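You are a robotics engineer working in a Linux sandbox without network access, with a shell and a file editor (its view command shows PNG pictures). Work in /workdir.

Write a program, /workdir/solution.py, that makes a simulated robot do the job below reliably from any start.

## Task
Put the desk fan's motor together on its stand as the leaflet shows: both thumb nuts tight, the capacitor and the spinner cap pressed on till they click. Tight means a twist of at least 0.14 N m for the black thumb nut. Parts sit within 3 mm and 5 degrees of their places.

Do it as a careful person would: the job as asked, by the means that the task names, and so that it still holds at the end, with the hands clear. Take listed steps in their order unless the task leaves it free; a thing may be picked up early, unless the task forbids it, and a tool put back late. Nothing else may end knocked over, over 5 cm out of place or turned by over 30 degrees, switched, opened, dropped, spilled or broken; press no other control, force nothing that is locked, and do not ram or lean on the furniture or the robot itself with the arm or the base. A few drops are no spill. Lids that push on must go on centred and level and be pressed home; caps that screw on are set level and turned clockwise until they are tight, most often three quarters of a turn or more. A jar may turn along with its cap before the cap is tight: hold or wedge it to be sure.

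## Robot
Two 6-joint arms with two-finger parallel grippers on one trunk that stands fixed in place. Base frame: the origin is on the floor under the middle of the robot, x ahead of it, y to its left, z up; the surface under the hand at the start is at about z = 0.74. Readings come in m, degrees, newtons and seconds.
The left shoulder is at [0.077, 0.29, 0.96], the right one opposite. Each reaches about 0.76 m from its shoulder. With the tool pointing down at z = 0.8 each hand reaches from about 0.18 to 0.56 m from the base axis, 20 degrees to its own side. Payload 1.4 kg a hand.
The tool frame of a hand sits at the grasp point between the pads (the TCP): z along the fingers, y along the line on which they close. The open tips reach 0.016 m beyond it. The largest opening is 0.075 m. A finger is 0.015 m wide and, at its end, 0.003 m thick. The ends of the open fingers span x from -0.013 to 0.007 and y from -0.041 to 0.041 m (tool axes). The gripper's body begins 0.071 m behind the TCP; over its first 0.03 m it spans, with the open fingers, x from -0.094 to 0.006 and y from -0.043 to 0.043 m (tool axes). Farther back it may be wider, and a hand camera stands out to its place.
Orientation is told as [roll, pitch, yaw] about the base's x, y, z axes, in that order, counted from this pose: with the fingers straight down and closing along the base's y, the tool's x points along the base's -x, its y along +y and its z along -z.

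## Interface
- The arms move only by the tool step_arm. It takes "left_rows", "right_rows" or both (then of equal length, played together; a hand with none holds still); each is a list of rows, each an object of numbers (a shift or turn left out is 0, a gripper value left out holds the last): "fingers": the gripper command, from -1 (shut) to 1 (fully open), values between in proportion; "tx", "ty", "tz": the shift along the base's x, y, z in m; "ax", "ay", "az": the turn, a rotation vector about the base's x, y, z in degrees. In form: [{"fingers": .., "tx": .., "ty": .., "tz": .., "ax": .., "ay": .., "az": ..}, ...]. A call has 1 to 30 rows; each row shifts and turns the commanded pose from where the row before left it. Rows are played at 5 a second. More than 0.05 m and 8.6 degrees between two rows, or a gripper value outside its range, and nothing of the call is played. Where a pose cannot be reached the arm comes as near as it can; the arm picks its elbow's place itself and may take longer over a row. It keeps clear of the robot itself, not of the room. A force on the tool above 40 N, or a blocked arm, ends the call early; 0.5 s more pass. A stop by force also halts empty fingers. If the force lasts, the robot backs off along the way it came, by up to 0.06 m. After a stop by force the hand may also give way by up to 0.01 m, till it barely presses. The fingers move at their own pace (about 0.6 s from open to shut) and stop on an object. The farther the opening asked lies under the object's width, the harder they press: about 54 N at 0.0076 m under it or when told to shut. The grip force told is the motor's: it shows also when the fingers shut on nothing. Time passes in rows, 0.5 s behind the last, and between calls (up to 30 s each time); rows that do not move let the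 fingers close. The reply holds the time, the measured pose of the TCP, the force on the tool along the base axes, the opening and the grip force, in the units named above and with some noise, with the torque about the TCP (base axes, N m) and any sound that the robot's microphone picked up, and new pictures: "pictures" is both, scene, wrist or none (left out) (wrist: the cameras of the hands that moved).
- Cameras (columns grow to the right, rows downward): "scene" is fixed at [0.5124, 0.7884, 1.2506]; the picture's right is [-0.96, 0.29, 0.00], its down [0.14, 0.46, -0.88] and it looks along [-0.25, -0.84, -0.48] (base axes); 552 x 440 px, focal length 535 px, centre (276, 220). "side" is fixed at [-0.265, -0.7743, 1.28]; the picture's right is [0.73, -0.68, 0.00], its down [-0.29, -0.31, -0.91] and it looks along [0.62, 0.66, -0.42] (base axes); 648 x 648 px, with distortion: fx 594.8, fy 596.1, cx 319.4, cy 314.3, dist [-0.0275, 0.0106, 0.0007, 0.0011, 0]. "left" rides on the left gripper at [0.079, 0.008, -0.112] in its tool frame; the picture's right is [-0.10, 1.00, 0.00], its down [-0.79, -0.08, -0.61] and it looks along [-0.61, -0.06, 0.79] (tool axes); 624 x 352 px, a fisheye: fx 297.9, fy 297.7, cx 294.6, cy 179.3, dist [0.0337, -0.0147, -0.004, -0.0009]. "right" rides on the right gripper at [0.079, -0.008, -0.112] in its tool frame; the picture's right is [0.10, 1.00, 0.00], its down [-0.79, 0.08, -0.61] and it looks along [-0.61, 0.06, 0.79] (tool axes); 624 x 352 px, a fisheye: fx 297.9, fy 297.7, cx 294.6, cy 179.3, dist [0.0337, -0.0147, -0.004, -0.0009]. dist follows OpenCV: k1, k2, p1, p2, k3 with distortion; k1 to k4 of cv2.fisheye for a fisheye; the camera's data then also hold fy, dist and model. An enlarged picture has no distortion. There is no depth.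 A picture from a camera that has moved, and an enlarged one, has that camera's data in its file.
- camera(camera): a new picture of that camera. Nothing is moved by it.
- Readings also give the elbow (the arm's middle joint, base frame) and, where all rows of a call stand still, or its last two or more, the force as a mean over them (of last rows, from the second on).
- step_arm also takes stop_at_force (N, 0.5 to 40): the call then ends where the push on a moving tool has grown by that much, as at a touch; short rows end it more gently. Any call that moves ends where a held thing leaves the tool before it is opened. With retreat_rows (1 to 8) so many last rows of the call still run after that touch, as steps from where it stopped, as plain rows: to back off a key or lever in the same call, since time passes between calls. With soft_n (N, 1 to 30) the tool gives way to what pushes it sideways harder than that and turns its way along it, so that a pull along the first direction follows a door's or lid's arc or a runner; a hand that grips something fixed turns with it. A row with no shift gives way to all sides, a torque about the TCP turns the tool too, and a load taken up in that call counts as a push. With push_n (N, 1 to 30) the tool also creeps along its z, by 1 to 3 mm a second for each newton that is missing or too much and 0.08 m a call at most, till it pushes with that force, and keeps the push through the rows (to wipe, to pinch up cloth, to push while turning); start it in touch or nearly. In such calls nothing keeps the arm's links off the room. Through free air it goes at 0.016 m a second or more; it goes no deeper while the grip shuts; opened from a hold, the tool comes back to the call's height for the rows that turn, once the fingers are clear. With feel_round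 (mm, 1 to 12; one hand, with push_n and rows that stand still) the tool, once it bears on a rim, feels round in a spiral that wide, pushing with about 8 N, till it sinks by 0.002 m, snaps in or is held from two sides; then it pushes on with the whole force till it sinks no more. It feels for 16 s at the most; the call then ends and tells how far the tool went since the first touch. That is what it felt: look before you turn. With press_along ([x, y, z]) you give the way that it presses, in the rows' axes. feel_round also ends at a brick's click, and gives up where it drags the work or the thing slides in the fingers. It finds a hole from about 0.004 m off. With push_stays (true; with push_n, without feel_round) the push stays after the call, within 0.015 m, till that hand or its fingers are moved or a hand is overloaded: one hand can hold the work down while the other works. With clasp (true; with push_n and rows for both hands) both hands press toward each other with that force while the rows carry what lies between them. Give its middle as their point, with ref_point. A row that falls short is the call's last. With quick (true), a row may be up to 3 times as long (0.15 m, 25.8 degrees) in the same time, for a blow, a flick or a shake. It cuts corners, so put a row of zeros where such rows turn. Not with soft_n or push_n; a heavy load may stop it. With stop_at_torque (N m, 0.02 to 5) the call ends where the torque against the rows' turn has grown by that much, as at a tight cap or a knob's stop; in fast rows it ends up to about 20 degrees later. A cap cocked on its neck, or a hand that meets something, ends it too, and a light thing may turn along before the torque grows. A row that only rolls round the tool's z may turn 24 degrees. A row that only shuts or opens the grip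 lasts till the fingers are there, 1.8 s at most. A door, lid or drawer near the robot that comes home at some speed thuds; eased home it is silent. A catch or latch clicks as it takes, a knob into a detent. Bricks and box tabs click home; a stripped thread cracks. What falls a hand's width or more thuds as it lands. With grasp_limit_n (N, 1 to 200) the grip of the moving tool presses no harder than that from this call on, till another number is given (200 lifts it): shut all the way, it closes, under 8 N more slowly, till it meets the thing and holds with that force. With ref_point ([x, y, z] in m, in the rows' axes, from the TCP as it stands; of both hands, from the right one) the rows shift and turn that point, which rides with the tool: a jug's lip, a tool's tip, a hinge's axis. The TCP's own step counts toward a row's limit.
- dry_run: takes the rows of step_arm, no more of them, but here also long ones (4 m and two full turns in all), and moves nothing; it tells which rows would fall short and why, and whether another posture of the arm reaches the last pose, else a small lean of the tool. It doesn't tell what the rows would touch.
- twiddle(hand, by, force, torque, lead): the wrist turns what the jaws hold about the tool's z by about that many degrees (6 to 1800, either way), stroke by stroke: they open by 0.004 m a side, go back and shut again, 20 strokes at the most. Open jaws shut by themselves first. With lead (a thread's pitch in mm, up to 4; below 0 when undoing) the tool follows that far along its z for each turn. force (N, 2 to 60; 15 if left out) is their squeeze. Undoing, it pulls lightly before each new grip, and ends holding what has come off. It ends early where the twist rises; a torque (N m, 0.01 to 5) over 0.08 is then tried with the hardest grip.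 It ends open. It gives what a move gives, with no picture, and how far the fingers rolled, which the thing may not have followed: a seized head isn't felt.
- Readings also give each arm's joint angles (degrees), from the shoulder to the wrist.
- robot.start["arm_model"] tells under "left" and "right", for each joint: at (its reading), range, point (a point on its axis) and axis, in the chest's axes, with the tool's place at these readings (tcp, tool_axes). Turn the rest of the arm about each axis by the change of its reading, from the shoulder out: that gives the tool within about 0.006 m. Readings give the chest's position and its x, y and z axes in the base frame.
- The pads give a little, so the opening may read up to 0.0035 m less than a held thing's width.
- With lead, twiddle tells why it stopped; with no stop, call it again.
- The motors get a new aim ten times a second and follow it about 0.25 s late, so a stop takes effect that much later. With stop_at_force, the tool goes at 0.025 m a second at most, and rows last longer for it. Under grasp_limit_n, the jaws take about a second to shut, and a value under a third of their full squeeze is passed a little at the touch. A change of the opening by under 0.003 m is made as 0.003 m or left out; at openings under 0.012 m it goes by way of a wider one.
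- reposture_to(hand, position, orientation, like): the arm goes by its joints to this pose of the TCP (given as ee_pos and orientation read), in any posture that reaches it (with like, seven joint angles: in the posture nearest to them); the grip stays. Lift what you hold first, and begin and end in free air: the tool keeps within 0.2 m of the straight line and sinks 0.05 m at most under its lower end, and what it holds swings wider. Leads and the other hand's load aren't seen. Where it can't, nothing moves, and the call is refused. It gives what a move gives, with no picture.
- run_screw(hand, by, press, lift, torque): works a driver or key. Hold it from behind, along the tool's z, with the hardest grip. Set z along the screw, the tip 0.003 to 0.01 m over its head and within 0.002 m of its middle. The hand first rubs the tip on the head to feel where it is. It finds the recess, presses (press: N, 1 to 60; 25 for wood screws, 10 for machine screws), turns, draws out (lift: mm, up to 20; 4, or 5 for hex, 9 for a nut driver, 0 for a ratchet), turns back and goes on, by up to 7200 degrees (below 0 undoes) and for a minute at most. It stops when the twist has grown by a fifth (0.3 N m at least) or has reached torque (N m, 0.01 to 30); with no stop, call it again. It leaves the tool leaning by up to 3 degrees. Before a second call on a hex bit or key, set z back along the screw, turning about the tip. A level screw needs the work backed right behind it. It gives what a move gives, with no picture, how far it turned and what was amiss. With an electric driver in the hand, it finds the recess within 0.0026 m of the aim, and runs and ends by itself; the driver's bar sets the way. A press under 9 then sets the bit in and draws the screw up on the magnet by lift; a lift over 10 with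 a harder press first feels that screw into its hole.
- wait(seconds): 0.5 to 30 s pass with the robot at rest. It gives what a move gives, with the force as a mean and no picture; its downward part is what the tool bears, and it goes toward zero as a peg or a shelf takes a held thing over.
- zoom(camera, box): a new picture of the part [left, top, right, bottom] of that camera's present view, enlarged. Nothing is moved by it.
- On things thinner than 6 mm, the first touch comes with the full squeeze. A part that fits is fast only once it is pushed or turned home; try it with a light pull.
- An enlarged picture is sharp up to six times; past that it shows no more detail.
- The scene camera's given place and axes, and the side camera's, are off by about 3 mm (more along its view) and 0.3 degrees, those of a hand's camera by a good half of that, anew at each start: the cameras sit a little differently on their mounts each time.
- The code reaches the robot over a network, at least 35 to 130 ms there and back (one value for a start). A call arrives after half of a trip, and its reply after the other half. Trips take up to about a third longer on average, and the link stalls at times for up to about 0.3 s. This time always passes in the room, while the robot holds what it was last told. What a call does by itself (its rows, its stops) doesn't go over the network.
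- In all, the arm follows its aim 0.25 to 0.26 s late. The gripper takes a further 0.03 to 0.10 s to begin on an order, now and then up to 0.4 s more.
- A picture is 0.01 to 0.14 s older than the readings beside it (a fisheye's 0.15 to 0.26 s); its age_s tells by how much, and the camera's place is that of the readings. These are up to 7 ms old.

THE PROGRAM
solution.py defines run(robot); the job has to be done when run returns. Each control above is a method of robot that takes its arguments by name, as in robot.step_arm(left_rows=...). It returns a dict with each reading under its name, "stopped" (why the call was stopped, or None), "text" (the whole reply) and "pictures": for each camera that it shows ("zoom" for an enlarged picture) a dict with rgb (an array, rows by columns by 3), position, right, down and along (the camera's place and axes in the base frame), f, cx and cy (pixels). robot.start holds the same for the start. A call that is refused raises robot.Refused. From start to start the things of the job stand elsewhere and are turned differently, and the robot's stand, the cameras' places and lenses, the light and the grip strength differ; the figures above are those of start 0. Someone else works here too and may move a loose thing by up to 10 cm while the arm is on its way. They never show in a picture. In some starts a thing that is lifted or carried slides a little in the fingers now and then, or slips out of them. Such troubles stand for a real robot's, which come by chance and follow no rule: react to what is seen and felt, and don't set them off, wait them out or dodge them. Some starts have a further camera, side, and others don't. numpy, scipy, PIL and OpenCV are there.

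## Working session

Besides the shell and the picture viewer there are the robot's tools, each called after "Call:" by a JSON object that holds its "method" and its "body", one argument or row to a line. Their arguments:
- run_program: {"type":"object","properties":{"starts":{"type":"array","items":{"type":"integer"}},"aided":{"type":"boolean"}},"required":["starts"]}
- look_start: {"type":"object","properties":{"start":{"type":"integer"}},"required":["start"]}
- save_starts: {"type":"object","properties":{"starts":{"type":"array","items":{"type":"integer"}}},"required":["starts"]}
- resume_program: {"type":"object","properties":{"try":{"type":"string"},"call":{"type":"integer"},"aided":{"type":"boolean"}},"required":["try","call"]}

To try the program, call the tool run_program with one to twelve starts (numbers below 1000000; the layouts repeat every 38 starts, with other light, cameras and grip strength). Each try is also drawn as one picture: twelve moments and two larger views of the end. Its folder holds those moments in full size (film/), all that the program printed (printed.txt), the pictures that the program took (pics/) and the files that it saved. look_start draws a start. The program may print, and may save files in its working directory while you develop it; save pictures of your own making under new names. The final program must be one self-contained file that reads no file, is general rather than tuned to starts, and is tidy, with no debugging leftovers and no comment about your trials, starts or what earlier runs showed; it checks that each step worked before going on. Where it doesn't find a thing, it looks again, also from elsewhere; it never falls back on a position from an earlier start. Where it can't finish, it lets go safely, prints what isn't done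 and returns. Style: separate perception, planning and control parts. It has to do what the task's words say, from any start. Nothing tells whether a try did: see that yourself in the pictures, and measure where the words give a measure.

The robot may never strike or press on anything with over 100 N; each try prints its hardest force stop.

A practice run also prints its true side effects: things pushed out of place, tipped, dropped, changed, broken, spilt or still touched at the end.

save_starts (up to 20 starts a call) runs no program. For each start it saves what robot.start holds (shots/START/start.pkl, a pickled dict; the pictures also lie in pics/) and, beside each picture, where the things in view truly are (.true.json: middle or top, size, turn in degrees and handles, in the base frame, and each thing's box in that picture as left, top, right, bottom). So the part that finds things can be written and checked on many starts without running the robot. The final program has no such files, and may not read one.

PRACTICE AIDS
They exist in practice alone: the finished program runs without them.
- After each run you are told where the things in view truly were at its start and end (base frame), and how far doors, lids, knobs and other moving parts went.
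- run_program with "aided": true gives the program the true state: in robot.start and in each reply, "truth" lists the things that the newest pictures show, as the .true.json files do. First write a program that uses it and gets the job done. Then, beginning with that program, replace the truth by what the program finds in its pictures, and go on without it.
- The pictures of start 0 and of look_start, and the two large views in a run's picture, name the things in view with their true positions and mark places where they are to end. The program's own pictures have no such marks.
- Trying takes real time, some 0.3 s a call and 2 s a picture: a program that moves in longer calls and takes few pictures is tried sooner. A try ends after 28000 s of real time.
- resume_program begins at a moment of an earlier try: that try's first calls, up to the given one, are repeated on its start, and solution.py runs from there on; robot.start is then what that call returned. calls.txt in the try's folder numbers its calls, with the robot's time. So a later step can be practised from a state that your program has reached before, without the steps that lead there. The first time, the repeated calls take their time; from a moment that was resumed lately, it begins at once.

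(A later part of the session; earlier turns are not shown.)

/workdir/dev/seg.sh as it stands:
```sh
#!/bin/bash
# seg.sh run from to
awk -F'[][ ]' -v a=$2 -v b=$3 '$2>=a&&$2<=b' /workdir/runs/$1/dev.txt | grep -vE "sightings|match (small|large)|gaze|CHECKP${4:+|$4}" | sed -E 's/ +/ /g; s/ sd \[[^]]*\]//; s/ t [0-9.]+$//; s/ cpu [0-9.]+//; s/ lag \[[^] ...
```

```bash
cd /workdir && grep -E "MOUNT 7|next_move|RECOVER|release|>put_down|OFFSET cap|match capacitor" runs/037_start8/dev.txt | awk -F'[][ ]' '$2>=640 && $2<=815' | sed -E 's/ +/ /g; s/ sd \[[^]]*\]//; s/ cpu.*//' | grep -v "^\S* \S* >\(release\|next\)" | cut -c1-170; awk '/>slide_stand/{p=1} /MOUNT/{exit} p' runs/037_start8/dev.txt | grep -E "take|haul|sites" | cut -c1-150
```

```text
[641 1069] match capacitor score 0.95 share 0.96 inn [-0.77 0.96 -0.81 0.46 0.35 0.18] chi 3 t 0.2
[647 1076] match capacitor score 0.82 share 1.00 inn [-0.5 -0.77 0.93 0.18 -0.19 -0.21] chi 1 t 0.2
[647 1076] >put_down left on its foot on its foot
[647 1076] <release Reach(steep 37 w 36 open 42 at [408.38 193.55 773.35])
[656 1090] match capacitor score 0.97 share 1.00 inn [-1.16 1.55 -0.98 2.11 1.43 0.9 ] chi 1 t 0.5
[657 1090] <next_move (left Reach(steep 15 w 14 open 26 at [406.03 199.53 776.42]) seat)
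[659 1101] match capacitor score 0.96 share 1.00 inn [-0.15 0.29 0.69 -0.03 -0. -0.1 ] chi 1 t 0.2
[664 1107] match capacitor score 0.79 share 0.76 inn [ 0.55 0.22 -0.5 0.15 -3.06 0.34] chi 2 t 0.8
[664 1107] <release None
[664 1107] RECOVER Unsure('the capacitor cannot go on as it is held') insert < mount < persist
[665 1109] >put_down left on its foot on its side
[665 1109] <release Reach(steep 12 w 14 open 20 at [405.69 200.9 776.04])
[672 1118] MOUNT 7 capacitor
[674 1121] match capacitor score 0.98 share 1.00 inn [ 0.05 0.03 -0.51 0.98 -0.86 0.58] chi 0 t 0.7
[675 1121] <next_move (left Reach(steep 15 w 14 open 26 at [402.05 202.04 776.42]) seat)
[677 1130] match capacitor score 0.91 share 1.00 inn [ 0.57 0.38 0.64 0.15 0.03 -0.27] chi 2 t 0.2
[682 1136] match capacitor score 0.79 share 0.75 inn [ 0.45 0.08 -0.28 -0.75 -2.52 0.56] chi 1 t 0.9
[682 1136] <release None
[682 1136] RECOVER Unsure('the capacitor cannot go on as it is held') insert < mount < persist
[683 1138] >put_down left on its foot on its side
[683 1138] <release Reach(steep 12 w 14 open 20 at [404.6 201.15 775.75])
[690 1146] MOUNT 7 capacitor
[692 1148] match capacitor score 0.98 share 1.00 inn [-1.02 0.43 -0.58 -0.02 0.44 -0.04] chi 0 t 0.6
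[693 1148] <next_move (left Reach(steep 15 w 14 open 26 at [403.9 201.85 776.38]) seat)
[695 1157] match capacitor score 0.91 share 1.00 inn [ 0.52 0.23 0.61 0.18 -0.07 -0.23] chi 2 t 0.3
[700 1163] match capacitor score 0.80 share 0.76 inn [ 0.95 -0.05 -0.66 -0.78 -2.48 0.34] chi 1 t 0.9
[700 1163] <release None
[700 1163] RECOVER Unsure('the capacitor cannot go on as it is held') insert < mount < persist
[701 1165] >put_down left on its foot on its side
[701 1165] <release Reach(steep 13 w 14 open 20 at [405.28 200.95 775.63])
[708 1174] MOUNT 7 capacitor
[710 1177] match capacitor score 0.98 share 1.00 inn [ 0.09 -0.07 -0.36 0.54 -0.72 -0.03] chi 0 t 0.6
[711 1177] <next_move (left Reach(steep 15 w 14 open 26 at [403.19 201.34 776.4 ]) seat)
[713 1187] match capacitor score 0.94 share 1.00 inn [ 0.13 0.2 0.83 0.15 0.13 -0.31] chi 2 t 0.2
[719 1193] match capacitor score 0.80 share 0.75 inn [ 1.67 -0.27 -0.14 -1.14 -3.02 0.54] chi 2 t 0.8
[719 1193] <release None
[719 1193] RECOVER Unsure('the capacitor cannot go on as it is held') insert < mount < persist
[720 1196] >put_down left on its foot on its side
[720 1196] <release Reach(steep 12 w 14 open 20 at [404.16 201.17 776.31])
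[727 1204] MOUNT 7 capacitor
[729 1206] match capacitor score 0.95 share 1.00 inn [-1.06 1.06 -0.93 0.9 0.51 0.13] chi 0 t 0.7
[730 1206] <next_move (left Reach(steep 15 w 14 open 26 at [403.67 202.13 776.37]) seat)
[732 1215] match capacitor score 0.96 share 1.00 inn [ 0.24 -0.03 0.9 -0.25 0.04 -0.28] chi 2 t 0.3
[739 1223] match capacitor score 0.81 share 0.85 inn [ 0.67 0.05 0.38 -0.6 -1.91 0.47] chi 1 t 0.4
[739 1223] <release None
[739 1223] RECOVER Unsure('the capacitor cannot go on as it is held') insert < mount < persist
[740 1225] >put_down left on its foot on its side
[740 1225] <release Reach(steep 13 w 14 open 20 at [406.73 200.63 777.48])
[747 1234] MOUNT 7 capacitor
[749 1237] match capacitor score 0.99 share 1.00 inn [-0.18 0.13 -0.09 0.06 -0.5 -0.19] chi 0 t 0.7
[750 1237] <next_move (left Reach(steep 15 w 14 open 26 at [402.5 202.06 776.38]) seat)
[752 1246] match capacitor score 0.96 share 1.00 inn [ 0.66 0.18 0.29 0.13 -0.2 -0.24] chi 1 t 0.2
[757 1252] match capacitor score 0.80 share 0.74 inn [ 1.17 -0.21 -0.61 -0.98 -2.27 0.23] chi 1 t 0.9
[757 1252] <release Reach(steep 12 w 14 open 20 at [253.42 -36.2 781.2 ])
[759 1258] match capacitor score 0.80 share 0.75 inn [ 0.42 0.65 0.5 1.6 -0.94 0.6 ] chi 4 t 0.3
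[760 1258] OFFSET capacitor after look None [-0.09 -0.22 21.86] mouth 7 tilt 1.58 spin 0.16 goal [0.21 0.48]
[760 1258] OFFSET capacitor before enter [-0.09 -0.22 21.86] mouth 7 tilt 1.58 spin 0.16 goal [0.21 0.48]
[764 1264] OFFSET capacitor before sink [-0.38 0.81 10.5 ] mouth 7 tilt 0.22 spin 0.08 goal [-0.24 0.81]
[766 1266] OFFSET capacitor before stir [-0.85 0.99 5.69] mouth 7 tilt 0.33 spin 0.01 goal [-0.53 1.03]
[767 1273] OFFSET capacitor after stir None [-1.1 1.15 6.3 ] mouth 7 tilt 0.46 spin -0.10 goal [-0.71 1.18]
[767 1273] OFFSET capacitor after sink False [-1.1 1.15 6.3 ] mouth 7 tilt 0.46 spin -0.10 goal [-0.71 1.18]
[767 1273] OFFSET capacitor after enter False [-1.1 1.15 6.3 ] mouth 7 tilt 0.46 spin -0.10 goal [-0.71 1.18]
[768 1274] OFFSET capacitor before enter [ 0.68 -1.41 13.3 ] mouth 7 tilt 0.24 spin 0.16 goal [ 0.28 -1.42]
[769 1276] OFFSET capacitor before sink [ 0.39 -0.03 10.51] mouth 7 tilt 0.19 spin -0.27 goal [ 0.32 -0.21]
[770 1277] OFFSET capacitor before stir [ 1.37 -1.52 6.79] mouth 7 tilt 0.24 spin 0.03 goal [ 0.86 -1.73]
[771 1283] OFFSET capacitor after stir None [-0.58 -0.79 6.78] mouth 7 tilt 0.20 spin 0.15 goal [-0.66 -0.59]
[771 1283] OFFSET capacitor after sink False [-0.58 -0.79 6.78] mouth 7 tilt 0.20 spin 0.15 goal [-0.66 -0.59]
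[771 1283] OFFSET capacitor after enter False [-0.58 -0.79 6.78] mouth 7 tilt 0.20 spin 0.15 goal [-0.66 -0.59]
[773 1284] match capacitor score 0.77 share 0.75 inn [ 0.22 0.26 0.3 -0.08 -0.25 0.19] chi 1 t 0.9
[774 1284] OFFSET capacitor after look None [ 0.15 -2.36 13.64] mouth 7 tilt 0.42 spin 0.11 goal [-0.25 -2.36]
[774 1284] OFFSET capacitor before enter [ 0.15 -2.36 13.64] mouth 7 tilt 0.42 spin 0.11 goal [-0.25 -2.36]
[777 1289] OFFSET capacitor before sink [ 0.55 -0.37 9.21] mouth 7 tilt 0.21 spin -0.10 goal [ 0.38 -0.41]
[778 1290] OFFSET capacitor before stir [ 0.85 -0.82 6.61] mouth 7 tilt 0.16 spin 0.19 goal [ 0.56 -0.97]
[779 1297] OFFSET capacitor after stir None [-0.18 0.98 5.92] mouth 7 tilt 0.29 spin -0.12 goal [-0.04 0.91]
[779 1297] OFFSET capacitor after sink False [-0.18 0.98 5.92] mouth 7 tilt 0.29 spin -0.12 goal [-0.04 0.91]
[779 1297] OFFSET capacitor after enter False [-0.18 0.98 5.92] mouth 7 tilt 0.29 spin -0.12 goal [-0.04 0.91]
[780 1298] OFFSET capacitor before enter [ 0.67 -1.25 13.52] mouth 7 tilt 0.34 spin 0.07 goal [ 0.26 -1.24]
[783 1301] OFFSET capacitor before sink [-0.38 0.69 10.31] mouth 7 tilt 0.07 spin -0.27 goal [-0.19 0.74]
[785 1303] OFFSET capacitor before stir [-1.14 0.92 5.3 ] mouth 7 tilt 0.20 spin 0.06 goal [-0.83 1.1 ]
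[786 1310] OFFSET capacitor after stir None [-2.25 -0.07 5.76] mouth 7 tilt 0.73 spin 0.05 goal [-2.13 0.17]
[786 1310] OFFSET capacitor after sink False [-2.25 -0.07 5.76] mouth 7 tilt 0.73 spin 0.05 goal [-2.13 0.17]
[786 1310] OFFSET capacitor after enter False [-2.25 -0.07 5.76] mouth 7 tilt 0.73 spin 0.05 goal [-2.13 0.17]
[788 1311] match capacitor score 0.78 share 0.75 inn [ 0.14 0.25 0.27 0.12 -0.12 0.09] chi 0 t 1.0
[789 1311] OFFSET capacitor after look None [ 2.31 -2.18 12.78] mouth 7 tilt 0.48 spin -0.10 goal [ 1.53 -2.51]
[789 1311] OFFSET capacitor before enter [ 2.31 -2.18 12.78] mouth 7 tilt 0.48 spin -0.10 goal [ 1.53 -2.51]
[791 1315] OFFSET capacitor before sink [ 0.08 0.06 10.45] mouth 7 tilt 0.17 spin -0.19 goal [0.06 0.11]
[793 1317] OFFSET capacitor before stir [ 1.37 -1.05 6.54] mouth 7 tilt 0.51 spin 0.18 goal [ 0.94 -1.16]
[794 1324] OFFSET capacitor after stir None [-0.21 0.91 5.68] mouth 7 tilt 0.46 spin -0.10 goal [-0.15 0.81]
[794 1324] OFFSET capacitor after sink False [-0.21 0.91 5.68] mouth 7 tilt 0.46 spin -0.10 goal [-0.15 0.81]
[794 1324] OFFSET capacitor after enter False [-0.21 0.91 5.68] mouth 7 tilt 0.46 spin -0.10 goal [-0.15 0.81]
[795 1325] OFFSET capacitor before enter [ 1.67 -1.41 12.68] mouth 7 tilt 0.71 spin -0.09 goal [ 0.99 -1.59]
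[798 1328] OFFSET capacitor before sink [-0.01 -0.62 9.36] mouth 7 tilt 0.17 spin 0.10 goal [-0.1 -0.55]
[799 1329] OFFSET capacitor before stir [0.55 0.88 6.57] mouth 7 tilt 0.27 spin -0.15 goal [0.66 0.62]
[800 1336] OFFSET capacitor after stir None [0.33 1.23 6.38] mouth 7 tilt 0.45 spin -0.02 goal [0.57 0.9 ]
[800 1336] OFFSET capacitor after sink False [0.33 1.23 6.38] mouth 7 tilt 0.45 spin -0.02 goal [0.57 0.9 ]
[800 1336] OFFSET capacitor after enter False [0.33 1.23 6.38] mouth 7 tilt 0.45 spin -0.02 goal [0.57 0.9 ]
[802 1337] match capacitor score 0.77 share 0.75 inn [ 0.03 0.01 0.08 -0.24 0.04 0.04] chi 0 t 1.0
[803 1337] OFFSET capacitor after look None [ 2.51 -3.18 13.01] mouth 7 tilt 0.30 spin 0.05 goal [ 1.49 -3.66]
[803 1337] OFFSET capacitor before enter [ 2.51 -3.18 13.01] mouth 7 tilt 0.30 spin 0.05 goal [ 1.49 -3.66]
[805 1341] OFFSET capacitor before sink [-0.61 0.47 10.21] mouth 7 tilt 0.26 spin -0.01 goal [-0.35 0.62]
[807 1343] OFFSET capacitor before stir [ 1.52 -1.26 6.32] mouth 7 tilt 0.47 spin 0.03 goal [ 0.99 -1.46]
[808 1349] OFFSET capacitor after stir None [-0.04 -1.88 6.31] mouth 7 tilt 0.59 spin 0.02 goal [-0.6 -1.55]
[808 1349] OFFSET capacitor after sink False [-0.04 -1.88 6.31] mouth 7 tilt 0.59 spin 0.02 goal [-0.6 -1.55]
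[808 1349] OFFSET capacitor after enter False [-0.04 -1.88 6.31] mouth 7 tilt 0.59 spin 0.02 goal [-0.6 -1.55]
[809 1350] OFFSET capacitor before enter [ 0.64 0.06 14.95] mouth 7 tilt 0.17 spin 0.10 goal [ 0.56 -0.13]
[810 1352] OFFSET capacitor before sink [-0.39 0.42 10.64] mouth 7 tilt 0.11 spin -0.27 goal [-0.28 0.45]
[812 1354] OFFSET capacitor before stir [ 1.29 -1.49 6.32] mouth 7 tilt 0.45 spin 0.07 goal [ 0.76 -1.59]
[813 1361] OFFSET capacitor after stir None [-0.03 -1.55 5.91] mouth 7 tilt 0.30 spin 0.27 goal [-0.39 -1.35]
[813 1361] OFFSET capacitor after sink False [-0.03 -1.55 5.91] mouth 7 tilt 0.30 spin 0.27 goal [-0.39 -1.35]
[813 1361] OFFSET capacitor after enter False [-0.03 -1.55 5.91] mouth 7 tilt 0.30 spin 0.27 goal [-0.39 -1.35]
[814 1362] RECOVER Unsure('the capacitor does not go on') insert < mount < persist
[815 1363] >put_down left on its foot on its side
[815 1363] <release Reach(steep 14 w 14 open 20 at [403.82 201.15 774.75])
[26 80] >sites
[26 80] <sites Goal cpu 0.7
[26 80] >take right stand Reach(steep 5 w 62 open 74 at [ 342.16 -156.99  773.57]) 200
[33 103] <take right cpu 3.0
[33 103] >haul T[308.99 -45.09 773.54]
[40 113] <haul None cpu 0.3
[44 117] >sites
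[44 117] <sites None cpu 0.6
```

```bash
cd /workdir && for s in 0 1 4 13 18 20 22 34 37; do echo == $s $(awk '/MOUNT 7/{p=1} /DONE 7/{exit} p' runs/037_start$s/dev.txt | grep -E "<next_move|<release|after (enter|press)" | sed -E 's/^\[[0-9 ]*\] //; s/ cpu.*//; s/OFFSET capacitor after //; s/mouth.*//; s/ at \[[^]]*\]//; s/ +/ /g'); done; cat src/30_kin.py | sed -n 1,100p
```

```text
== 0 <next_move (left Reach(steep 10 w 14 open 26) seat) <release Reach(steep 10 w 14 open 20) press True [ 1.13 -2.34 -4.52] enter True [ 1.13 -2.34 -4.52]
== 1 <next_move (left Reach(steep 0 w 36 open 48) seat) <release Reach(steep 1 w 36 open 42) press True [-1.48 -0.26 -2.41] enter True [-1.48 -0.26 -2.41]
== 4 <next_move (left Reach(steep 45 w 36 open 48) on its foot) <release Reach(steep 37 w 36 open 42) <next_move (left Reach(steep 4 w 36 open 48) seat) <release Reach(steep 1 w 36 open 42) enter False [-2.08 -0.87 6.23] press True [-1.91 -1.93 -3.48] enter True [-1.91 -1.93 -3.48]
== 13 <next_move (left Reach(steep 25 w 36 open 48) on its foot) <release Reach(steep 49 w 36 open 42) <next_move (left Reach(steep 6 w 36 open 48) seat) <release Reach(steep 6 w 36 open 42) press True [-0.75 -1.53 -3.96] enter True [-0.75 -1.53 -3.96]
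== 18 <next_move (left Reach(steep 29 w 36 open 48) on its foot) <release Reach(steep 56 w 36 open 42) <next_move (left Reach(steep 0 w 36 open 48) seat) <release Reach(steep 1 w 36 open 42) enter False [-0.5 -0.31 5.63] press True [-0.07 0.78 -2.07] enter True [-0.07 0.78 -2.07]
== 20 <next_move (left Reach(steep 22 w 25 open 37) as it is) <release Reach(steep 22 w 25 open 31) <next_move (left Reach(steep 45 w 36 open 48) on its foot) <release Reach(steep 37 w 36 open 42) <next_move (left Reach(steep 10 w 14 open 26) seat) <release Reach(steep 8 w 14 open 20) press True [ 2.38 -1.31 -2.09] enter True [ 2.38 -1.31 -2.09]
== 22 <next_move (left Reach(steep 25 w 36 open 48) on its foot) <release Reach(steep 49 w 36 open 42) <next_move (left Reach(steep 5 w 36 open 48) seat) <release Reach(steep 6 w 36 open 42) press True [ 0.91 -0.9 -1.75] enter True [ 0.91 -0.9 -1.75]
== 34 <next_move (left Reach(steep 0 w 36 open 48) seat) <release Reach(steep 0 w 36 open 42) press True [ 1.48 2.19 -2.06] enter True [ 1.48 2.19 -2.06]
== 37 <next_move (left Reach(steep 30 w 36 open 48) on its foot) <release Reach(steep 54 w 36 open 42) <next_move (left Reach(steep 5 w 36 open 48) seat) <release Reach(steep 5 w 36 open 42) press True [ 2.38 -3.19 -2.14] enter True [ 2.38 -3.19 -2.14]


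# ======================================================================================
# Arm model
# ======================================================================================

TOOL_DOWN = np.diag([-1.0, 1.0, -1.0])


def tool_rotation(yaw, lean=0.0):
    """The tool's axes with the fingers down and leaning away from the camera, then turned by yaw."""
    return turns(UP, np.radians(yaw)) @ turns([0, -1.0, 0], np.radians(lean)) @ TOOL_DOWN


class Chain:
    """The arm as its motors know it: a turning base, three parallel joints and a wrist of two.

    Joint angles are in radians; all methods take one of a kind or a stack.
    """

    def __init__(self, model, chest):
        real = [k for k, axis in enumerate(model["axis"]) if np.linalg.norm(axis) > 0.5]
        self.real = real
        self.at = np.radians(model["at"])[real]
        self.limits = np.radians(model["range"])[real]
        self.points = np.array(model["point"])[real] + chest
        self.axes = unit(np.array(model["axis"])[real])
        self.tool = pose(np.array(model["tcp"]) + chest,
                         Rotation.from_matrix(np.array(model["tool_axes"]).T).as_matrix())
        self.outward = np.cross(self.axes[1], UP)
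        wrist = self.points[4] + self.axes[4] * ((self.points[5] - self.points[4]) @ self.axes[4])
        self.wrist = carry(inverse(self.tool), wrist)
        plane = (np.vstack([self.points[1:4], wrist]) - self.points[0]) @ (self.outward + 1j * UP)
        self.shoulder, self.links = plane[0], np.diff(plane)

    def frames(self, q):
        """The tool's pose, and a point on each joint's axis and its direction."""
        q = np.asarray(q, float)
        T, points, axes = np.broadcast_to(np.eye(4), q.shape[:-1] + (4, 4)), [], []
        for k, (point, axis) in enumerate(zip(self.points, self.axes)):
            points.append(carry(T, point))
            axes.append(T[..., :3, :3] @ axis)
            rotation = turns(axis, q[..., k] - self.at[k])
            T = T @ pose(point - rotation @ point, rotation)
        return T @ self.tool, np.stack(points, -2), np.stack(axes, -2)

    def forward(self, q):
        return self.frames(q)[0]

    def solve(self, T):
        """Joint angles for a tool pose, elbow up, whatever the limits; nan beyond the arm's length."""
        def angle(a, b, axis):
            return np.arctan2(np.cross(a, b) @ axis, np.sum(a * b, -1) - (a @ axis) * (b @ axis))

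        pitch, side, roll = self.axes[3:]
        wrist = carry(T, self.wrist) - self.points[0]
        base = angle(self.outward, wrist, self.axes[0])
        rest = turns(self.axes[0], -base) @ T[..., :3, :3] @ self.tool[:3, :3].T
        pointing = rest @ roll
        level = np.cross(side, pitch) * np.sign(np.cross(side, pitch) @ roll)
        aside = (np.arcsin(np.clip(pointing @ pitch, -1, 1)) * np.sign(np.cross(side, level) @ pitch)
                 - angle(level, roll, side))
        bow = angle(turns(side, aside) @ roll, pointing, pitch)
        spin = angle(side, turns(side, -aside) @ turns(pitch, -bow) @ rest @ side, roll)
        upper, fore, hand = self.links
        span = np.hypot(wrist[..., 0], wrist[..., 1]) + 1j * wrist[..., 2] - self.shoulder - hand * np.exp(-1j * bow)
        cosine = (abs(span) ** 2 + abs(upper) ** 2 - abs(fore) ** 2) / (2 * abs(span) * abs(upper))
        raised = abs(upper) * np.exp(1j * (np.angle(span) + np.arccos(np.where(np.abs(cosine) < 1, cosine, np.nan))))
        with np.errstate(invalid="ignore"):
            first, second = -np.angle(raised / upper), -np.angle((span - raised) / fore)
        q = self.at + np.stack([base, first, second - first, bow - second, aside, spin], -1)
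        middle = self.limits.mean(1)
        return middle + wrap(q - middle, 2 * np.pi)

    def elbow_room(self, q):
        """How far the hand is from the robot's shelf, from the arm's foot and from the upper arm."""
        T, points, _ = self.frames(q)
        balls = carry(T, [(0.074, 0, -0.131), (-0.028, 0, -0.06), (-0.06, 0, -0.08)])
        shelf = np.linalg.norm(balls - np.clip(balls, (-0.1, -0.42, 0.81), (0.15, 0.42, 0.86)), axis=-1)
        foot = distance_to_line(balls, self.points[0] - 0.04 * UP, self.points[0] + 0.045 * UP) - 0.022
        upper = distance_to_line(balls, points[..., 1:2, :], points[..., 2:3, :]) - 0.031
        return (np.minimum(shelf, np.minimum(foot, upper)) - (0.039, 0.08, 0.08)).min(-1)

    def slack(self, q):
        """How far, in degrees, the posture is from a joint's limit, the stretched elbow and the robot itself."""
        stretched = self.at[2] + np.angle(self.links[1] / self.links[0])
        margins = np.minimum(q - self.limits[:, 0], self.limits[:, 1] - q).min(-1)
        margins = np.degrees(np.minimum(margins, (q[..., 2] - stretched) / 2 - 0.1))
        return np.nan_to_num(np.minimum(margins, self.elbow_room(q) / (2 * MM) - 2), nan=-90.0)

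    def loads(self, q):
        """The torques of the arm's own weight on its joints (N m)."""
        T, points, axes = self.frames(q)
        centres = [(points[..., k, :] + points[..., k + 1, :]) / 2 for k in range(1, 5)] + [carry(T, (-0.035, 0, -0.1))]
        torques = np.zeros(np.shape(q))
        for last, (mass, centre) in enumerate(zip((1.3, 1.0, 0.45, 0.4, 0.75), centres), 2):
            moments = np.cross(centre[..., None, :] - points[..., :last, :], -9.81 * mass * UP)
            torques[..., :last] += np.sum(moments * axes[..., :last, :], -1)
        return torques
```

```bash
cd /workdir && f=runs/037_start22/dev.txt; awk '/>slide_stand/{p=1} /MOUNT/{exit} p' $f | grep -E "take|haul|sites|step" | sed -E 's/ +/ /g' | cut -c1-130; dev/seg.sh 037_start22 55 59 "glide|identify"; grep -E "<next_move|<release|RECOVER|MOUNT|OFFSET" $f | awk -F'[][ ]' '$2>=100 && $2<=300' | sed -E 's/ +/ /g; s/ cpu.*//; s/mouth.*//' | cut -c1-120 | grep -vE "before (enter|stir)|after (stir|look)"
```

```text
[23 56] >sites
[23 56] <sites Goal cpu 0.7
[23 56] >take left stand Reach(steep 30 w 62 open 74 at [574.89 26.98 773.89]) 200
[24 84] step l 18 [564.6 34.8 802.2] F [-0.6, 0.1, 1.6] M [-0.04, 0.03, 0.04] g 75.0 
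[26 87] step l 3 [565.5 37.9 786.4] F [-1.3, -0.3, 0.7] M [0.01, 0.01, 0.04] g 75.0 
[27 88] step l 4 [569.7 37.5 771.4] F [-5.5, 2.8, 1.4] M [-0.03, 0.01, 0.02] g 75.0 
[28 90] step l 2 [569.3 36.9 770.2] F [2.9, -1.6, -0.4] M [0.0, 0.02, 0.03] g 75.0 
[29 91] step l 2 [567.7 37.1 770. ] F [-0.3, -0.3, -0.9] M [-0.01, 0.01, 0.01] g 75.0 
[30 92] step l 1 {'grasp_limit_n': 200} [567.4 36.4 769.9] F [3.3, -1.9, 0.0] M [-0.29, -0.2, -0.12] g 61.8 
[30 92] <take left cpu 2.6
[30 92] >haul T[434.29 59.88 774.11]
[31 93] step l 3 [565.1 35. 769.4] F [13.6, -7.6, -0.2] M [0.65, 0.32, -0.07] g 61.8 
[32 95] step l 5 [549.4 40.2 768.3] F [10.6, -4.6, -0.2] M [0.44, 0.06, -0.18] g 61.8 
[33 97] step l 5 [530.1 46.4 767.6] F [10.9, -3.4, 0.4] M [0.26, -0.21, -0.14] g 61.8 
[34 98] step l 5 [506. 51.7 768. ] F [10.1, -2.6, -0.1] M [0.13, -0.11, -0.01] g 61.8 
[35 100] step l 4 [488.5 56.2 767.7] F [11.3, -3.3, 0.9] M [0.1, -0.21, 0.05] g 61.8 
[36 101] step l 4 [469.9 61.2 767.8] F [11.4, -2.6, -0.2] M [0.12, -0.23, -0.03] g 61.8 
[37 102] step l 4 [443.6 67.1 768. ] F [10.4, -2.0, -0.8] M [0.1, -0.01, 0.03] g 61.8 
[38 104] step l 3 [429.6 70.6 767.8] F [10.0, -2.5, -0.1] M [0.03, -0.2, 0.01] g 61.8 
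[39 105] step l 2 [427.7 71. 768.2] F [7.8, -0.5, -0.4] M [-0.21, -0.4, 0.05] g 61.8 
[39 105] <haul None cpu 0.4
[40 107] step l 6 [431.1 69.7 768.7] F [0.8, -0.3, 0.4] M [0.21, 0.22, 0.1] g 61.8 
[41 108] step l 1 [431. 70.2 768.6] F [-0.2, 0.4, 0.1] M [-0.05, -0.05, 0.04] g 73.8 
[42 109] step l 3 [432.4 71.7 796.5] F [-0.5, 1.0, -1.7] M [-0.03, -0.02, 0.02] g 73.8 
[43 109] >sites
[43 109] <sites Goal cpu 0.6
[43 109] >take left stand Reach(steep 5 w 62 open 74 at [444.45 57.84 773.54]) 200
[44 115] step l 9 [435.3 70.7 804.2] F [-3.1, 1.5, 0.7] M [0.01, -0.03, 0.03] g 73.8 
[46 117] step l 3 [433.7 70.8 791.2] F [-1.7, 1.0, -0.2] M [0.02, 0.01, 0.01] g 73.8 
[47 119] step l 4 [432.6 69.6 775. ] F [-0.4, 0.5, 1.2] M [0.06, -0.03, -0.02] g 73.8 
[48 120] step l 2 [432.9 70. 774.4] F [-2.1, 1.8, 0.4] M [-0.01, -0.01, -0.04] g 73.8 
[49 121] step l 1 {'grasp_limit_n': 200} [433.5 69.2 774.1] F [-3.7, 1.9, 1.4] M [-0.24, -0.35, 0.01] g 61.8 
[49 121] <take left cpu 1.0
[49 121] >haul T[437.49 60. 773.54]
[50 122] step l 2 [432.2 69.1 774.2] F [5.3, -4.5, -1.1] M [0.48, 0.26, -0.03] g 61.8 
[51 123] step l 2 [431.8 69.8 774.2] F [6.9, -4.0, -1.7] M [0.53, 0.29, -0.03] g 61.8 
[51 123] <haul None cpu 0.1
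[52 124] step l 2 [433.1 69.6 773.9] F [-0.1, -0.3, 0.0] M [0.14, -0.01, -0.01] g 61.8 
[53 125] step l 1 [432.7 69.9 773.4] F [1.4, -1.9, 0.1] M [0.0, 0.04, 0.0] g 73.8 
[54 127] step l 4 [431.9 70. 801.3] F [4.4, -2.7, -2.9] M [-0.04, 0.08, 0.03] g 73.8 
[55 127] match stand score 0.75 share 0.94 inn [ 0.09 0.4 -0. -0.03 -0.16 -0.11] chi 1
[55 127] <slide_stand None
[55 127] MOUNT 0 bush
[55 127] >inspect bush
[56 134] step l 15 [617. 349.2 825.2] F [-11.4, 0.6, -1.0] M [-0.02, -0.04, 0.0] g 73.8 
[57 134] match bush score 0.89 share 0.88 inn [ 0.94 1.19 5.49 0.26 -0.13 5.44] chi 9
[58 134] <inspect None
[58 134] SITS bush False [-292.55 221.85 -9.87] tilt 0.1 ['TRUE [0.631, 0.369, 0.756] yaw 139.0 tilt 0 z [0.748, 0.764]']
[58 134] >next_move bush T[ 0. 0. 18.] 0 (seat on its foot seat at a slant on its side as it is)
[58 134] <next_move (left Reach(steep 30 w 14 open 26 at [647.69 363.5 774.25]) seat)
[58 134] >take left bush Reach(steep 30 w 14 open 26 at [647.69 363.5 774.25]) 50
[58 134] RECOVER Blocked('no clear way') travel < take < fetch < mount < persist
[58 134] >rise 0.015
[59 143] step l 2 [624.2 349.4 842.7] F [1.3, 0.6, 0.5] M [-0.01, -0.01, 0.01] g 73.8 
[59 143] <rise None
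[59 143] MOUNT 0 bush
[59 143] >inspect bush
[100 220] OFFSET stator before sink [-0.89 -0.25 51.25] 
[105 226] OFFSET stator after sink True [ 1.38 -0.96 0.76] 
[110 230] MOUNT 2 rotor
[114 239] <next_move (left Reach(steep 25 w 8 open 20 at [617.26 314.59 818.56]) seat)
[127 269] <release Reach(steep 25 w 8 open 14 at [443.51 59.62 826.81])
[132 279] OFFSET rotor before sink [-0.65 -0.02 27.98] 
[135 282] OFFSET rotor after sink True [-1.28 -0.89 0.87] 
[140 286] MOUNT 3 collar
[143 291] <next_move (left Reach(steep 20 w 14 open 26 at [605.88 267.58 767.53]) seat)
[150 302] <release Reach(steep 20 w 14 open 20 at [442.61 57.43 821.34])
[157 313] OFFSET collar before sink [-0.99 -0.23 72.46] 
[163 321] OFFSET collar after sink True [-0.18 -0.22 5.34] 
[168 326] MOUNT 4 shell
[172 332] <next_move (right Reach(steep 22 w 62 open 74 at [ 362. -329.64 768.82]) seat)
[181 352] <release Reach(steep 20 w 62 open 68 at [444.1 58.3 818.73])
[186 365] OFFSET shell before sink [-0.55 1.09 61.68] 
[189 369] RECOVER Blocked('out of reach') postures < stir < sink < enter < run < insert < mount < persist
[190 371] MOUNT 4 shell
[190 371] <release Reach(steep 18 w 62 open 68 at [445.07 58.45 820.74])
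[198 380] OFFSET shell before sink [ 0.87 -0.28 60.41] 
[201 384] RECOVER Blocked('out of reach') postures < stir < sink < enter < run < insert < mount < persist
[202 386] MOUNT 4 shell
[202 386] <release None
[202 386] RECOVER Unsure('the shell cannot go on as it is held') insert < mount < persist
[203 387] <release Reach(steep 18 w 62 open 68 at [ 407.04 -193.16 773.93])
[210 398] MOUNT 4 shell
[213 399] <next_move (right Reach(steep 20 w 62 open 74 at [ 402.57 -193.82 771.25]) seat)
[221 418] <release Reach(steep 20 w 62 open 68 at [442.67 58.71 819.15])
[227 430] OFFSET shell before sink [ 1.01 -1.33 61.33] 
[234 445] OFFSET shell after sink True [ 0.13 -1.38 0.54] 
[239 450] MOUNT 5 thumb nut
[243 460] <next_move (left Reach(steep 10 w 20 open 32 at [423.33 254.42 768.03]) seat)
[251 474] <release Reach(steep 10 w 20 open 26 at [471.19 34.49 836.58])
[259 485] RECOVER Blocked('something is in the way') settle < enter < run < insert < mount < persist
[260 486] MOUNT 5 thumb nut
[260 486] <release Reach(steep 10 w 20 open 26 at [471.14 34.3 836.83])
[265 491] OFFSET thumb nut before sink [ 0.22 0.35 17.04] 
[267 493] OFFSET thumb nut after sink True [-0.58 0.11 4.13] 
```

```bash
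cd /workdir && g(){ awk -F'[][ ]' -v a=$2 -v b=$3 '$2>=a&&$2<=b' runs/037_start$1/dev.txt | grep -E "glide|OFFSET|>take" | sed -E 's/ +/ /g' | cut -c1-150; echo; }; g 22 253 259; g 23 42 49; g 37 574 582; g 4 657 665; g 28 296 304
```

```text
[254 478] OFFSET thumb nut after look None [ 2.16 2.22 41.37] mouth 16 tilt 1.53 spin -0.43 goal [-1.86 1.73]
[255 481] glide [ -1.88 1.71 -22.85] -> [-0.55 1.02 -4.04 0.48 0.39 0.1 ] lag [ 0.03 0.25 0.59 -0.36 0.11 0.23] 
[256 482] glide [ 0.55 -1.02 4.04] -> [ 0.14 0.36 -3.26 0.25 0.19 -0.26] lag [ 0.03 -1.1 0.54 -0.17 -0.31 -0.05] 
[257 483] glide [-0.14 -0.36 3.26] -> [-0.38 0.27 -3.99 0.21 0.33 -0.05] lag [ 0.05 -1.11 0.46 0.07 0.01 0.31] 
[258 484] glide [ 0.38 -0.27 3.99] -> [-0.28 0.21 -3.79 0.21 0.33 -0.08] lag [ 0.01 -1.12 0.11 0.21 0.01 0.06] 
[259 485] glide [ 0.28 -0.21 3.79] -> [-0.52 0.29 -3.83 0.09 0.17 0.03] lag [-0.01 -0.88 0.03 0.41 0.01 0.24] 

[42 119] glide [-4.27 2.68 -7.17] -> [-1.95 0.78 -3.18 0.18 0.58 -0.12] lag [-0.01 -0.85 0.3 -0.55 0.17 0.04] 
[43 120] glide [ 1.95 -0.78 3.18] -> [-0.44 0.88 -2.79 0.2 0.14 0.11] lag [-0.01 -0.77 -0.26 -0.11 0.21 -0.03] 
[44 121] glide [ 0.44 -0.88 2.79] -> [-1.23 0.94 -2.65 0.16 0.27 0.03] lag [-0.04 -0.59 -0.76 0.37 -0.29 -0.01] 
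[45 122] glide [ 1.23 -0.94 2.65] -> [-1.74 0.81 -4. 0.15 0.49 -0.03] lag [ 0.02 0.41 -0.71 0.21 0.11 -0.02] 
[46 123] glide [ 1.74 -0.81 4. ] -> [-1.35 1.24 -3.13 0.27 0.33 0.03] lag [ 0.04 -0.67 -0.78 0.25 0.26 0.01] 
[47 124] glide [ 1.35 -1.24 3.13] -> [-1.8 1.11 -3.1 0.23 0.45 -0.04] lag [ 0.03 -0.08 -0.78 0.15 0.06 0.02] 
[48 125] glide [ 1.8 -1.11 3.1 ] -> [ 0.04 0.61 -4.33 0.16 0.05 0.07] lag [-0.04 -0.29 -0.67 0.34 0.2 0. ] 
[49 126] glide [-0.04 -0.61 4.33] -> [-0.15 0.07 -3.94 -0.04 0.03 -0.07] lag [ 0.03 -0.69 -0.81 0.55 -0.22 0.03] 

[578 1085] OFFSET fan blade after look None [-4.32 -5.19 55.7 ] mouth 36 tilt 0.62 spin -0.23 goal [-2.2 -4.33]
[579 1090] glide [ -2.21 -4.31 -16.19] -> [-1.88 -1.33 -5.9 -0.72 0.62 -0.12] lag [-0.22 -1.13 -0.13 -0.18 -0.33 -0.4 ] 
[580 1091] glide [1.88 1.33 5.9 ] -> [-0.98 -0.91 -4.04 -0.43 0.49 -0.13] lag [-0.16 -1.08 -0.53 -0.04 -0.24 -0.36] 
[581 1092] glide [0.98 0.91 4.04] -> [-0.93 -0.93 -3.34 -0.44 0.48 0.09] lag [-0.07 -1.1 -0.37 -0.2 0.05 -0.19] 
[582 1094] glide [0.93 0.93 3.34] -> [-0.89 -0.81 -3.32 -0.34 0.38 -0.22] lag [-0.08 -0.97 -0.32 -0.16 0.01 0.09] 

[658 1185] glide [-0.02 -0.74 1.92] -> [ 0.04 0.66 0.29 -0.15 -0.25 0.1 ] lag [ 0.39 -0.48 0.18 0.02 0.39 0.3 ] 
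[660 1188] glide [ 1.8 0.75 -11.3 ] -> [ 0.42 -0.08 -0.63 -0.18 0.1 0.11] lag [ 0.4 0.56 -0.14 -0.33 0.47 -0.21] 
[661 1189] glide [ 0.73 0.26 -17.33] -> [ 0.35 -0.25 2.5 -0.24 -0.08 -0.11] lag [ 0.13 1.42 -0.49 -0.53 0.53 0.01] 0.0
[662 1190] glide [-0.35 0.25 -2.5 ] -> [ 1.34 0.16 2.59 -0.15 -0.39 -0.06] lag [ 0.09 1.08 -0.44 -0.24 0.38 0.37] 
[663 1191] glide [-1.34 -0.16 -2.59] -> [ 0.87 0.51 3.87 0.49 -0.07 0.17] lag [ 0.23 1.08 -0.07 -0.4 -0.04 -0.08] 
[664 1192] glide [-0.87 -0.51 -3.87] -> [ 1.26 0.41 3.36 0.53 -0.22 0.05] lag [-0.07 1.01 0.5 -0.61 -0.72 -0.43] 
[665 1193] glide [-1.26 -0.41 -3.36] -> [ 1.5 0.71 2.94 0.52 -0.56 0.07] lag [-0.28 1.04 0.35 -0.28 -0.73 -0.41] 

[298 596] >take left thumb nut Reach(steep 0 w 20 open 32 at [437.55 264.13 760.5 ]) 50
[301 608] glide [ -0.56 2.01 -14.82] -> [ 1.01 -0.44 0.41 -0.15 -0.23 -0.06] lag [ 0.09 0.79 0.35 -0.06 0.32 -0.17] 
[302 610] glide [ -1.02 0.44 -18.41] -> [-2.14 -0.23 2.81 -0.27 0.65 -0.01] lag [ 0.18 1.06 0.57 -1.34 0.65 0.3 ] 0.0
[303 611] glide [ 2.14 0.23 -2.81] -> [-1.84 -0.13 3.24 -0.04 0.47 0.14] lag [ 0.2 1.05 0.5 -0.59 0.36 0.1 ] 
[304 612] glide [ 1.84 0.13 -3.24] -> [-1.6 -0.23 3.04 -0.06 0.58 -0.06] lag [ 0.06 0.96 0.65 -0.6 0.4 -0.17] 
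```

```bash
cd /workdir && f=runs/037_start0/dev.txt; grep -E "<next_move|<release|RECOVER|MOUNT|identify|>put_down|SITS|match collar" $f | awk -F'[][ ]' '$2>=195 && $2<=335' | sed -E 's/ +/ /g; s/ cpu.*//; s/mouth.*//; s/ sd .*//' | cut -c1-150; grep -E "<next_move|<release|RECOVER|MOUNT|OFFSET|match (fan|rotor)" $f | awk -F'[][ ]' '$2>=760 && $2<=885' | sed -E 's/ +/ /g; s/ cpu.*//; s/ sd .*//; s/OFFSET fan blade //' | cut -c1-120 | grep -vE "before (enter|sink)|after (sink F|enter)"
```

```text
[196 421] SITS rotor True [-0.21 0.17 0.86] tilt 0.4 ['TRUE [0.37, -0.008, 0.814] yaw -124.0 tilt 0 z [0.762, 0.867]']
[196 421] MOUNT 3 collar
[198 427] identify collar score 0.95 share 1.00 tilt 90 [412.37 323.15 745.96] t 2.7
[198 427] match collar score 0.77 share 1.00 inn [ 0.77 0.16 1.73 -0.69 -15.42 0.05]
[201 435] identify collar score 0.88 share 1.00 tilt 90 [412.9 323.08 747.05] t 2.7
[201 435] match collar score 0.72 share 1.00 inn [ 0.52 -0.24 1.32 -0.82 -38.03 -0.17]
[204 442] identify collar score 0.88 share 1.00 tilt 90 [411.53 323.58 746.06] t 2.4
[204 442] match collar score 0.84 share 1.00 inn [-0.46 0.25 -0.47 0.4 8.76 0.01]
[205 442] SITS collar False [329.85 69.59 -55.33] tilt 89.7 ['TRUE [0.433, 0.322, 0.746] yaw -2.0 tilt 90 z [0.737, 0.756]']
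[205 442] <next_move (left Reach(steep 50 w 14 open 26 at [411.96 313.72 757.53]) on its foot)
[207 450] match collar score 0.87 share 1.00 inn [ -1.38 -0.51 -0.29 -1.16 -29.95 0.16]
[212 456] match collar score 0.86 share 0.86 inn [-0.09 -0.91 0.48 -0.06 0.57 -0.14]
[212 456] >put_down left on its foot on its foot
[212 456] <release None
[212 456] <release None
[212 456] <release None
[212 456] <release None
[212 456] <release None
[212 456] <release None
[212 456] <release Reach(steep 50 w 14 open 20 at [392.68 191.96 766.39])
[221 475] identify collar score 0.89 share 0.94 tilt 90 [399.28 189.99 754.01] t 1.9
[221 475] match collar score 0.89 share 0.99 inn [-1.74 0.11 -0.29 0.7 0. 0.34]
[222 475] <next_move (left Reach(steep 50 w 14 open 26 at [390.56 191.84 765.77]) on its foot)
[224 483] match collar score 0.93 share 0.93 inn [ 0.69 0.67 -1.03 -2.44 0.74 -0.03]
[230 490] match collar score 0.85 share 0.80 inn [ 1.68 -0.26 1.37 -0.19 -0.14 0.13]
[230 490] >put_down left on its foot on its foot
[230 490] <release None
[230 490] <release None
[230 490] <release None
[230 490] <release None
[230 490] <release None
[230 490] <release None
[230 490] <release Reach(steep 50 w 14 open 20 at [391.84 192.08 764.86])
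[239 505] identify collar score 0.83 share 1.00 tilt 90 [401.07 189.85 755.17] t 1.6
[239 505] match collar score 0.84 share 1.00 inn [-0.11 -0.6 0.71 9.56 -2.14 0.15]
[240 505] <next_move (left Reach(steep 51 w 14 open 26 at [391.61 192.48 765.78]) on its foot)
[242 512] match collar score 0.90 share 0.97 inn [ 0.27 -0.71 -0.27 8.7 -0.99 -0.11]
[248 520] match collar score 0.82 share 0.84 inn [ 1.64 -0.33 0.41 -0.11 0.1 0.04]
[248 520] >put_down left on its foot on its foot
[248 520] <release None
[248 520] <release None
[248 520] <release None
[248 520] <release None
[248 520] <release None
[248 520] <release None
[248 520] <release Reach(steep 51 w 14 open 20 at [393.75 191.83 766.59])
[257 534] identify collar score 0.95 share 0.94 tilt 90 [399.12 189.84 753.71] t 2.0
[257 534] match collar score 0.94 share 1.00 inn [-1.27 0.05 -0.35 17.24 -3.84 0.12]
[258 534] <next_move (left Reach(steep 50 w 14 open 26 at [390.59 191.38 765.46]) on its foot)
[260 542] match collar score 0.91 share 0.97 inn [ 0.65 0.12 0.17 4.78 -0.59 -0.13]
[266 550] match collar score 0.84 share 0.84 inn [ 1.3 -0.28 -0.11 -0.13 0.16 0.59]
[266 550] >put_down left on its foot on its foot
[266 550] <release None
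[266 550] <release None
[266 550] <release None
[266 550] <release None
[266 550] <release None
[266 550] <release None
[266 550] <release Reach(steep 50 w 14 open 20 at [393.08 192.12 766.9 ])
[275 563] identify collar score 0.86 share 0.94 tilt 90 [401.29 190.52 753.86] t 2.1
[275 563] match collar score 0.84 share 0.97 inn [ -0.67 0.53 -0.23 -14.27 3.41 0.33]
[276 563] <next_move (left Reach(steep 50 w 14 open 26 at [392.46 192.82 765.43]) on its foot)
[278 571] match collar score 0.91 share 0.99 inn [ 0.71 -0.42 0.3 1.4 -0.36 -0.23]
[284 578] match collar score 0.81 share 0.82 inn [ 1.19 -0.19 -0.27 -0.28 -0.08 0.14]
[284 578] >put_down left on its foot on its foot
[284 578] <release None
[284 578] <release None
[284 578] <release None
[284 578] <release None
[284 578] <release None
[284 578] <release None
[284 578] <release Reach(steep 50 w 14 open 20 at [392.97 191.97 766.57])
[293 593] identify collar score 0.90 share 1.00 tilt 90 [401.67 190.08 754.66] t 2.5
[293 593] match collar score 0.92 share 1.00 inn [ 0.47 -0.22 0.21 2.25 -0.55 0.26]
[294 593] RECOVER Setback('there is no way to grip the collar') fetch < mount < persist
[295 598] MOUNT 3 collar
[297 600] identify collar score 0.87 share 1.00 tilt 90 [400.6 190.16 755.15] t 2.2
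[297 600] match collar score 0.88 share 1.00 inn [ 0.09 -0.14 0.48 -13.24 2.83 -0.11]
[298 600] SITS collar False [201.97 30.79 -46.86] tilt 89.9 ['TRUE [0.42, 0.191, 0.754] yaw -103.0 tilt 90 z [0.745, 0.764]']
[298 600] <next_move (left Reach(steep 50 w 14 open 26 at [390.43 193.07 763.74]) on its foot)
[300 607] match collar score 0.93 share 0.96 inn [ 0.91 -0.5 -0.74 -6.05 1.63 -0.08]
[307 615] match collar score 0.84 share 0.79 inn [ 1.63 -0.24 0.17 -0.44 0.2 -0.1 ]
[307 615] >put_down left on its foot on its foot
[307 615] <release None
[307 615] <release None
[307 615] <release None
[307 615] <release None
[307 615] <release None
[307 615] <release None
[307 615] <release Reach(steep 50 w 14 open 20 at [391.46 192.26 764.5 ])
[316 630] identify collar score 0.83 share 1.00 tilt 90 [400.47 189.63 755.28] t 2.5
[316 630] match collar score 0.70 share 1.00 inn [-0.6 -1.34 3.99 -0.86 -4.18 -0.07]
[319 636] identify collar score 0.94 share 0.96 tilt 90 [401.94 189.79 754.34] t 2.4
[319 636] match collar score 0.93 share 0.98 inn [ 1.81 -0.14 -0.76 5.79 -1.01 0.01]
[320 636] <next_move (left Reach(steep 50 w 14 open 26 at [389.97 192.11 763.46]) on its foot)
[322 644] match collar score 0.87 share 1.00 inn [ 0.65 -0.64 0.09 -29.75 6.94 -0.01]
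[327 650] match collar score 0.86 share 0.79 inn [ 1.68 -0.33 -0.93 -0.1 0.2 -0.01]
[327 650] >put_down left on its foot on its foot
[327 650] <release None
[327 650] <release None
[327 650] <release None
[327 650] <release None
[327 650] <release None
[327 650] <release None
[327 650] <release Reach(steep 50 w 14 open 20 at [391.81 192.44 764.06])
[761 1444] OFFSET capacitor before press [ 0.79 -1.04 4.6 ] mouth 7 tilt 0.03 spin -0.04 goal [-1.24 -0.34]
[765 1449] OFFSET capacitor after press True [ 1.13 -2.34 -4.52] mouth 7 tilt 0.46 spin -0.12 goal [-2.43 -0.04]
[770 1453] MOUNT 8 fan blade
[773 1460] match fan blade score 0.84 share 0.99 inn [-0.09 0.63 -0.03 0.06 -0.06 0.03]
[774 1460] <next_move (right Reach(steep 0 w 36 open 48 at [ 420.26 -388.51 781.17]) seat)
[776 1469] match fan blade score 0.87 share 0.96 inn [-0.14 -0.69 0.28 -0.09 0.03 -0.06]
[781 1475] match fan blade score 0.81 share 0.83 inn [-0.13 0.34 -0.21 0. 0.08 0.05]
[781 1475] <release Reach(steep 0 w 36 open 42 at [354.51 -9.18 862.48])
[783 1481] match fan blade score 0.82 share 0.83 inn [ 0.03 0. -0.09 0.04 0.05 0.08]
[785 1481] after look None [-0.55 -0.4 49.35] mouth 36 tilt 0.28 spin 0.09 goal [-0.11 -0.11]
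[788 1487] before stir [ 0.49 -0.88 36.56] mouth 36 tilt 0.36 spin -0.07 goal [-0.68 -0.82]
[789 1493] after stir None [ 0.3 -2.27 37.74] mouth 36 tilt 0.56 spin -0.00 goal [-1.83 -0.03]
[793 1498] before stir [-0.26 -0.72 35.49] mouth 36 tilt 0.27 spin -0.03 goal [-0.28 -0.22]
[794 1504] after stir None [ 0.58 -2.87 35.95] mouth 36 tilt 0.67 spin 0.23 goal [-2.38 -0.09]
[796 1505] match fan blade score 0.79 share 0.82 inn [ 0.64 0.64 0.04 -0.02 -0.07 4.05]
[798 1505] after look None [ 1.11 -2.18 42.93] mouth 36 tilt 0.35 spin 3.38 goal [-2.07 -1.09]
[804 1514] before stir [-0.67 -0.95 36.16] mouth 36 tilt 0.06 spin -0.15 goal [-0.41 0.12]
[805 1521] after stir None [-1.15 -0.22 36.04] mouth 36 tilt 0.13 spin 0.16 goal [0.44 0.37]
[809 1525] before stir [-2.09 -0.37 36.19] mouth 36 tilt 0.09 spin -0.14 goal [0.62 1.17]
[810 1532] after stir None [-0.74 0.12 35.72] mouth 36 tilt 0.22 spin 0.06 goal [ 0.64 -0.1 ]
[812 1533] match fan blade score 0.81 share 0.80 inn [-0.02 0.09 -0.03 0.07 0.19 1.05]
[814 1533] after look None [-3.16 -1.32 42.48] mouth 36 tilt 0.24 spin 0.62 goal [0.03 2.52]
[818 1540] before stir [-2.36 0.2 35.66] mouth 36 tilt 0.10 spin -0.03 goal [1.22 1.22]
[819 1546] after stir None [-2.03 -1.05 36.49] mouth 36 tilt 0.41 spin -0.22 goal [0.19 1.54]
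[825 1553] before stir [-1.69 0.38 35.66] mouth 36 tilt 0.23 spin 0.27 goal [1.05 0.54]
[826 1559] after stir None [-1.34 -0.86 35.65] mouth 36 tilt 0.20 spin 0.11 goal [-0.03 0.63]
[828 1560] match fan blade score 0.82 share 0.80 inn [ 0.05 0.09 -0. 0.07 0.02 0.67]
[830 1560] after look None [-0.88 -0.51 42.99] mouth 36 tilt 0.33 spin 0.53 goal [-0.07 0.01]
[836 1569] before stir [-0.96 0. 35.31] mouth 36 tilt 0.08 spin -0.07 goal [0.59 0.06]
[837 1576] after stir None [-1.45 -3.01 36.58] mouth 36 tilt 0.47 spin -0.28 goal [-1.9 1.84]
[841 1580] before stir [-0.44 -0.98 36.08] mouth 36 tilt 0.27 spin -0.18 goal [-0.44 0.02]
[842 1587] after stir None [ 0.99 0.3 36.15] mouth 36 tilt 0.33 spin 0.25 goal [ 0.04 -1.7 ]
[843 1588] RECOVER Unsure('the fan blade does not go on') insert < mount < persist
[844 1589] <release Reach(steep 0 w 36 open 42 at [ 415. -362.36 780.06])
[851 1601] MOUNT 8 fan blade
[853 1602] match fan blade score 0.88 share 0.99 inn [-0.12 0.63 0.29 -0.31 -0.17 0.48]
[854 1602] <next_move (right Reach(steep 0 w 36 open 48 at [ 418.53 -361.83 781.23]) seat)
[856 1610] match fan blade score 0.88 share 0.96 inn [-0.26 -0.28 0.04 -0.01 0.11 -0.02]
[861 1616] match fan blade score 0.80 share 0.82 inn [ 0.7 0.15 -0.24 0.09 0.08 4.5 ]
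[861 1616] <release Reach(steep 0 w 36 open 42 at [354.37 -9.46 864.29])
[863 1625] match fan blade score 0.81 share 0.82 inn [ 0.05 0.07 -0.15 -0.01 -0.03 0.19]
[865 1625] after look None [-0.2 -0.84 49.86] mouth 36 tilt 0.07 spin 0.34 goal [-0.53 -0.31]
[868 1631] before stir [-0.78 -0.47 36.65] mouth 36 tilt 0.28 spin -0.21 goal [0.18 0.14]
[869 1637] after stir None [ 1.58 0.61 32.54] mouth 36 tilt 0.08 spin 0.12 goal [ 0.17 -2.49]
[872 1641] after sink True [ 0.71 0.82 -1.33] mouth 36 tilt 0.12 spin -0.30 goal [ 0.44 -0.92]
[877 1644] match fan blade score 0.79 share 0.93 inn [-0.17 1.23 -0.13 -0.03 0.03 0.08]
[877 1644] MOUNT 9 spinner cap
```

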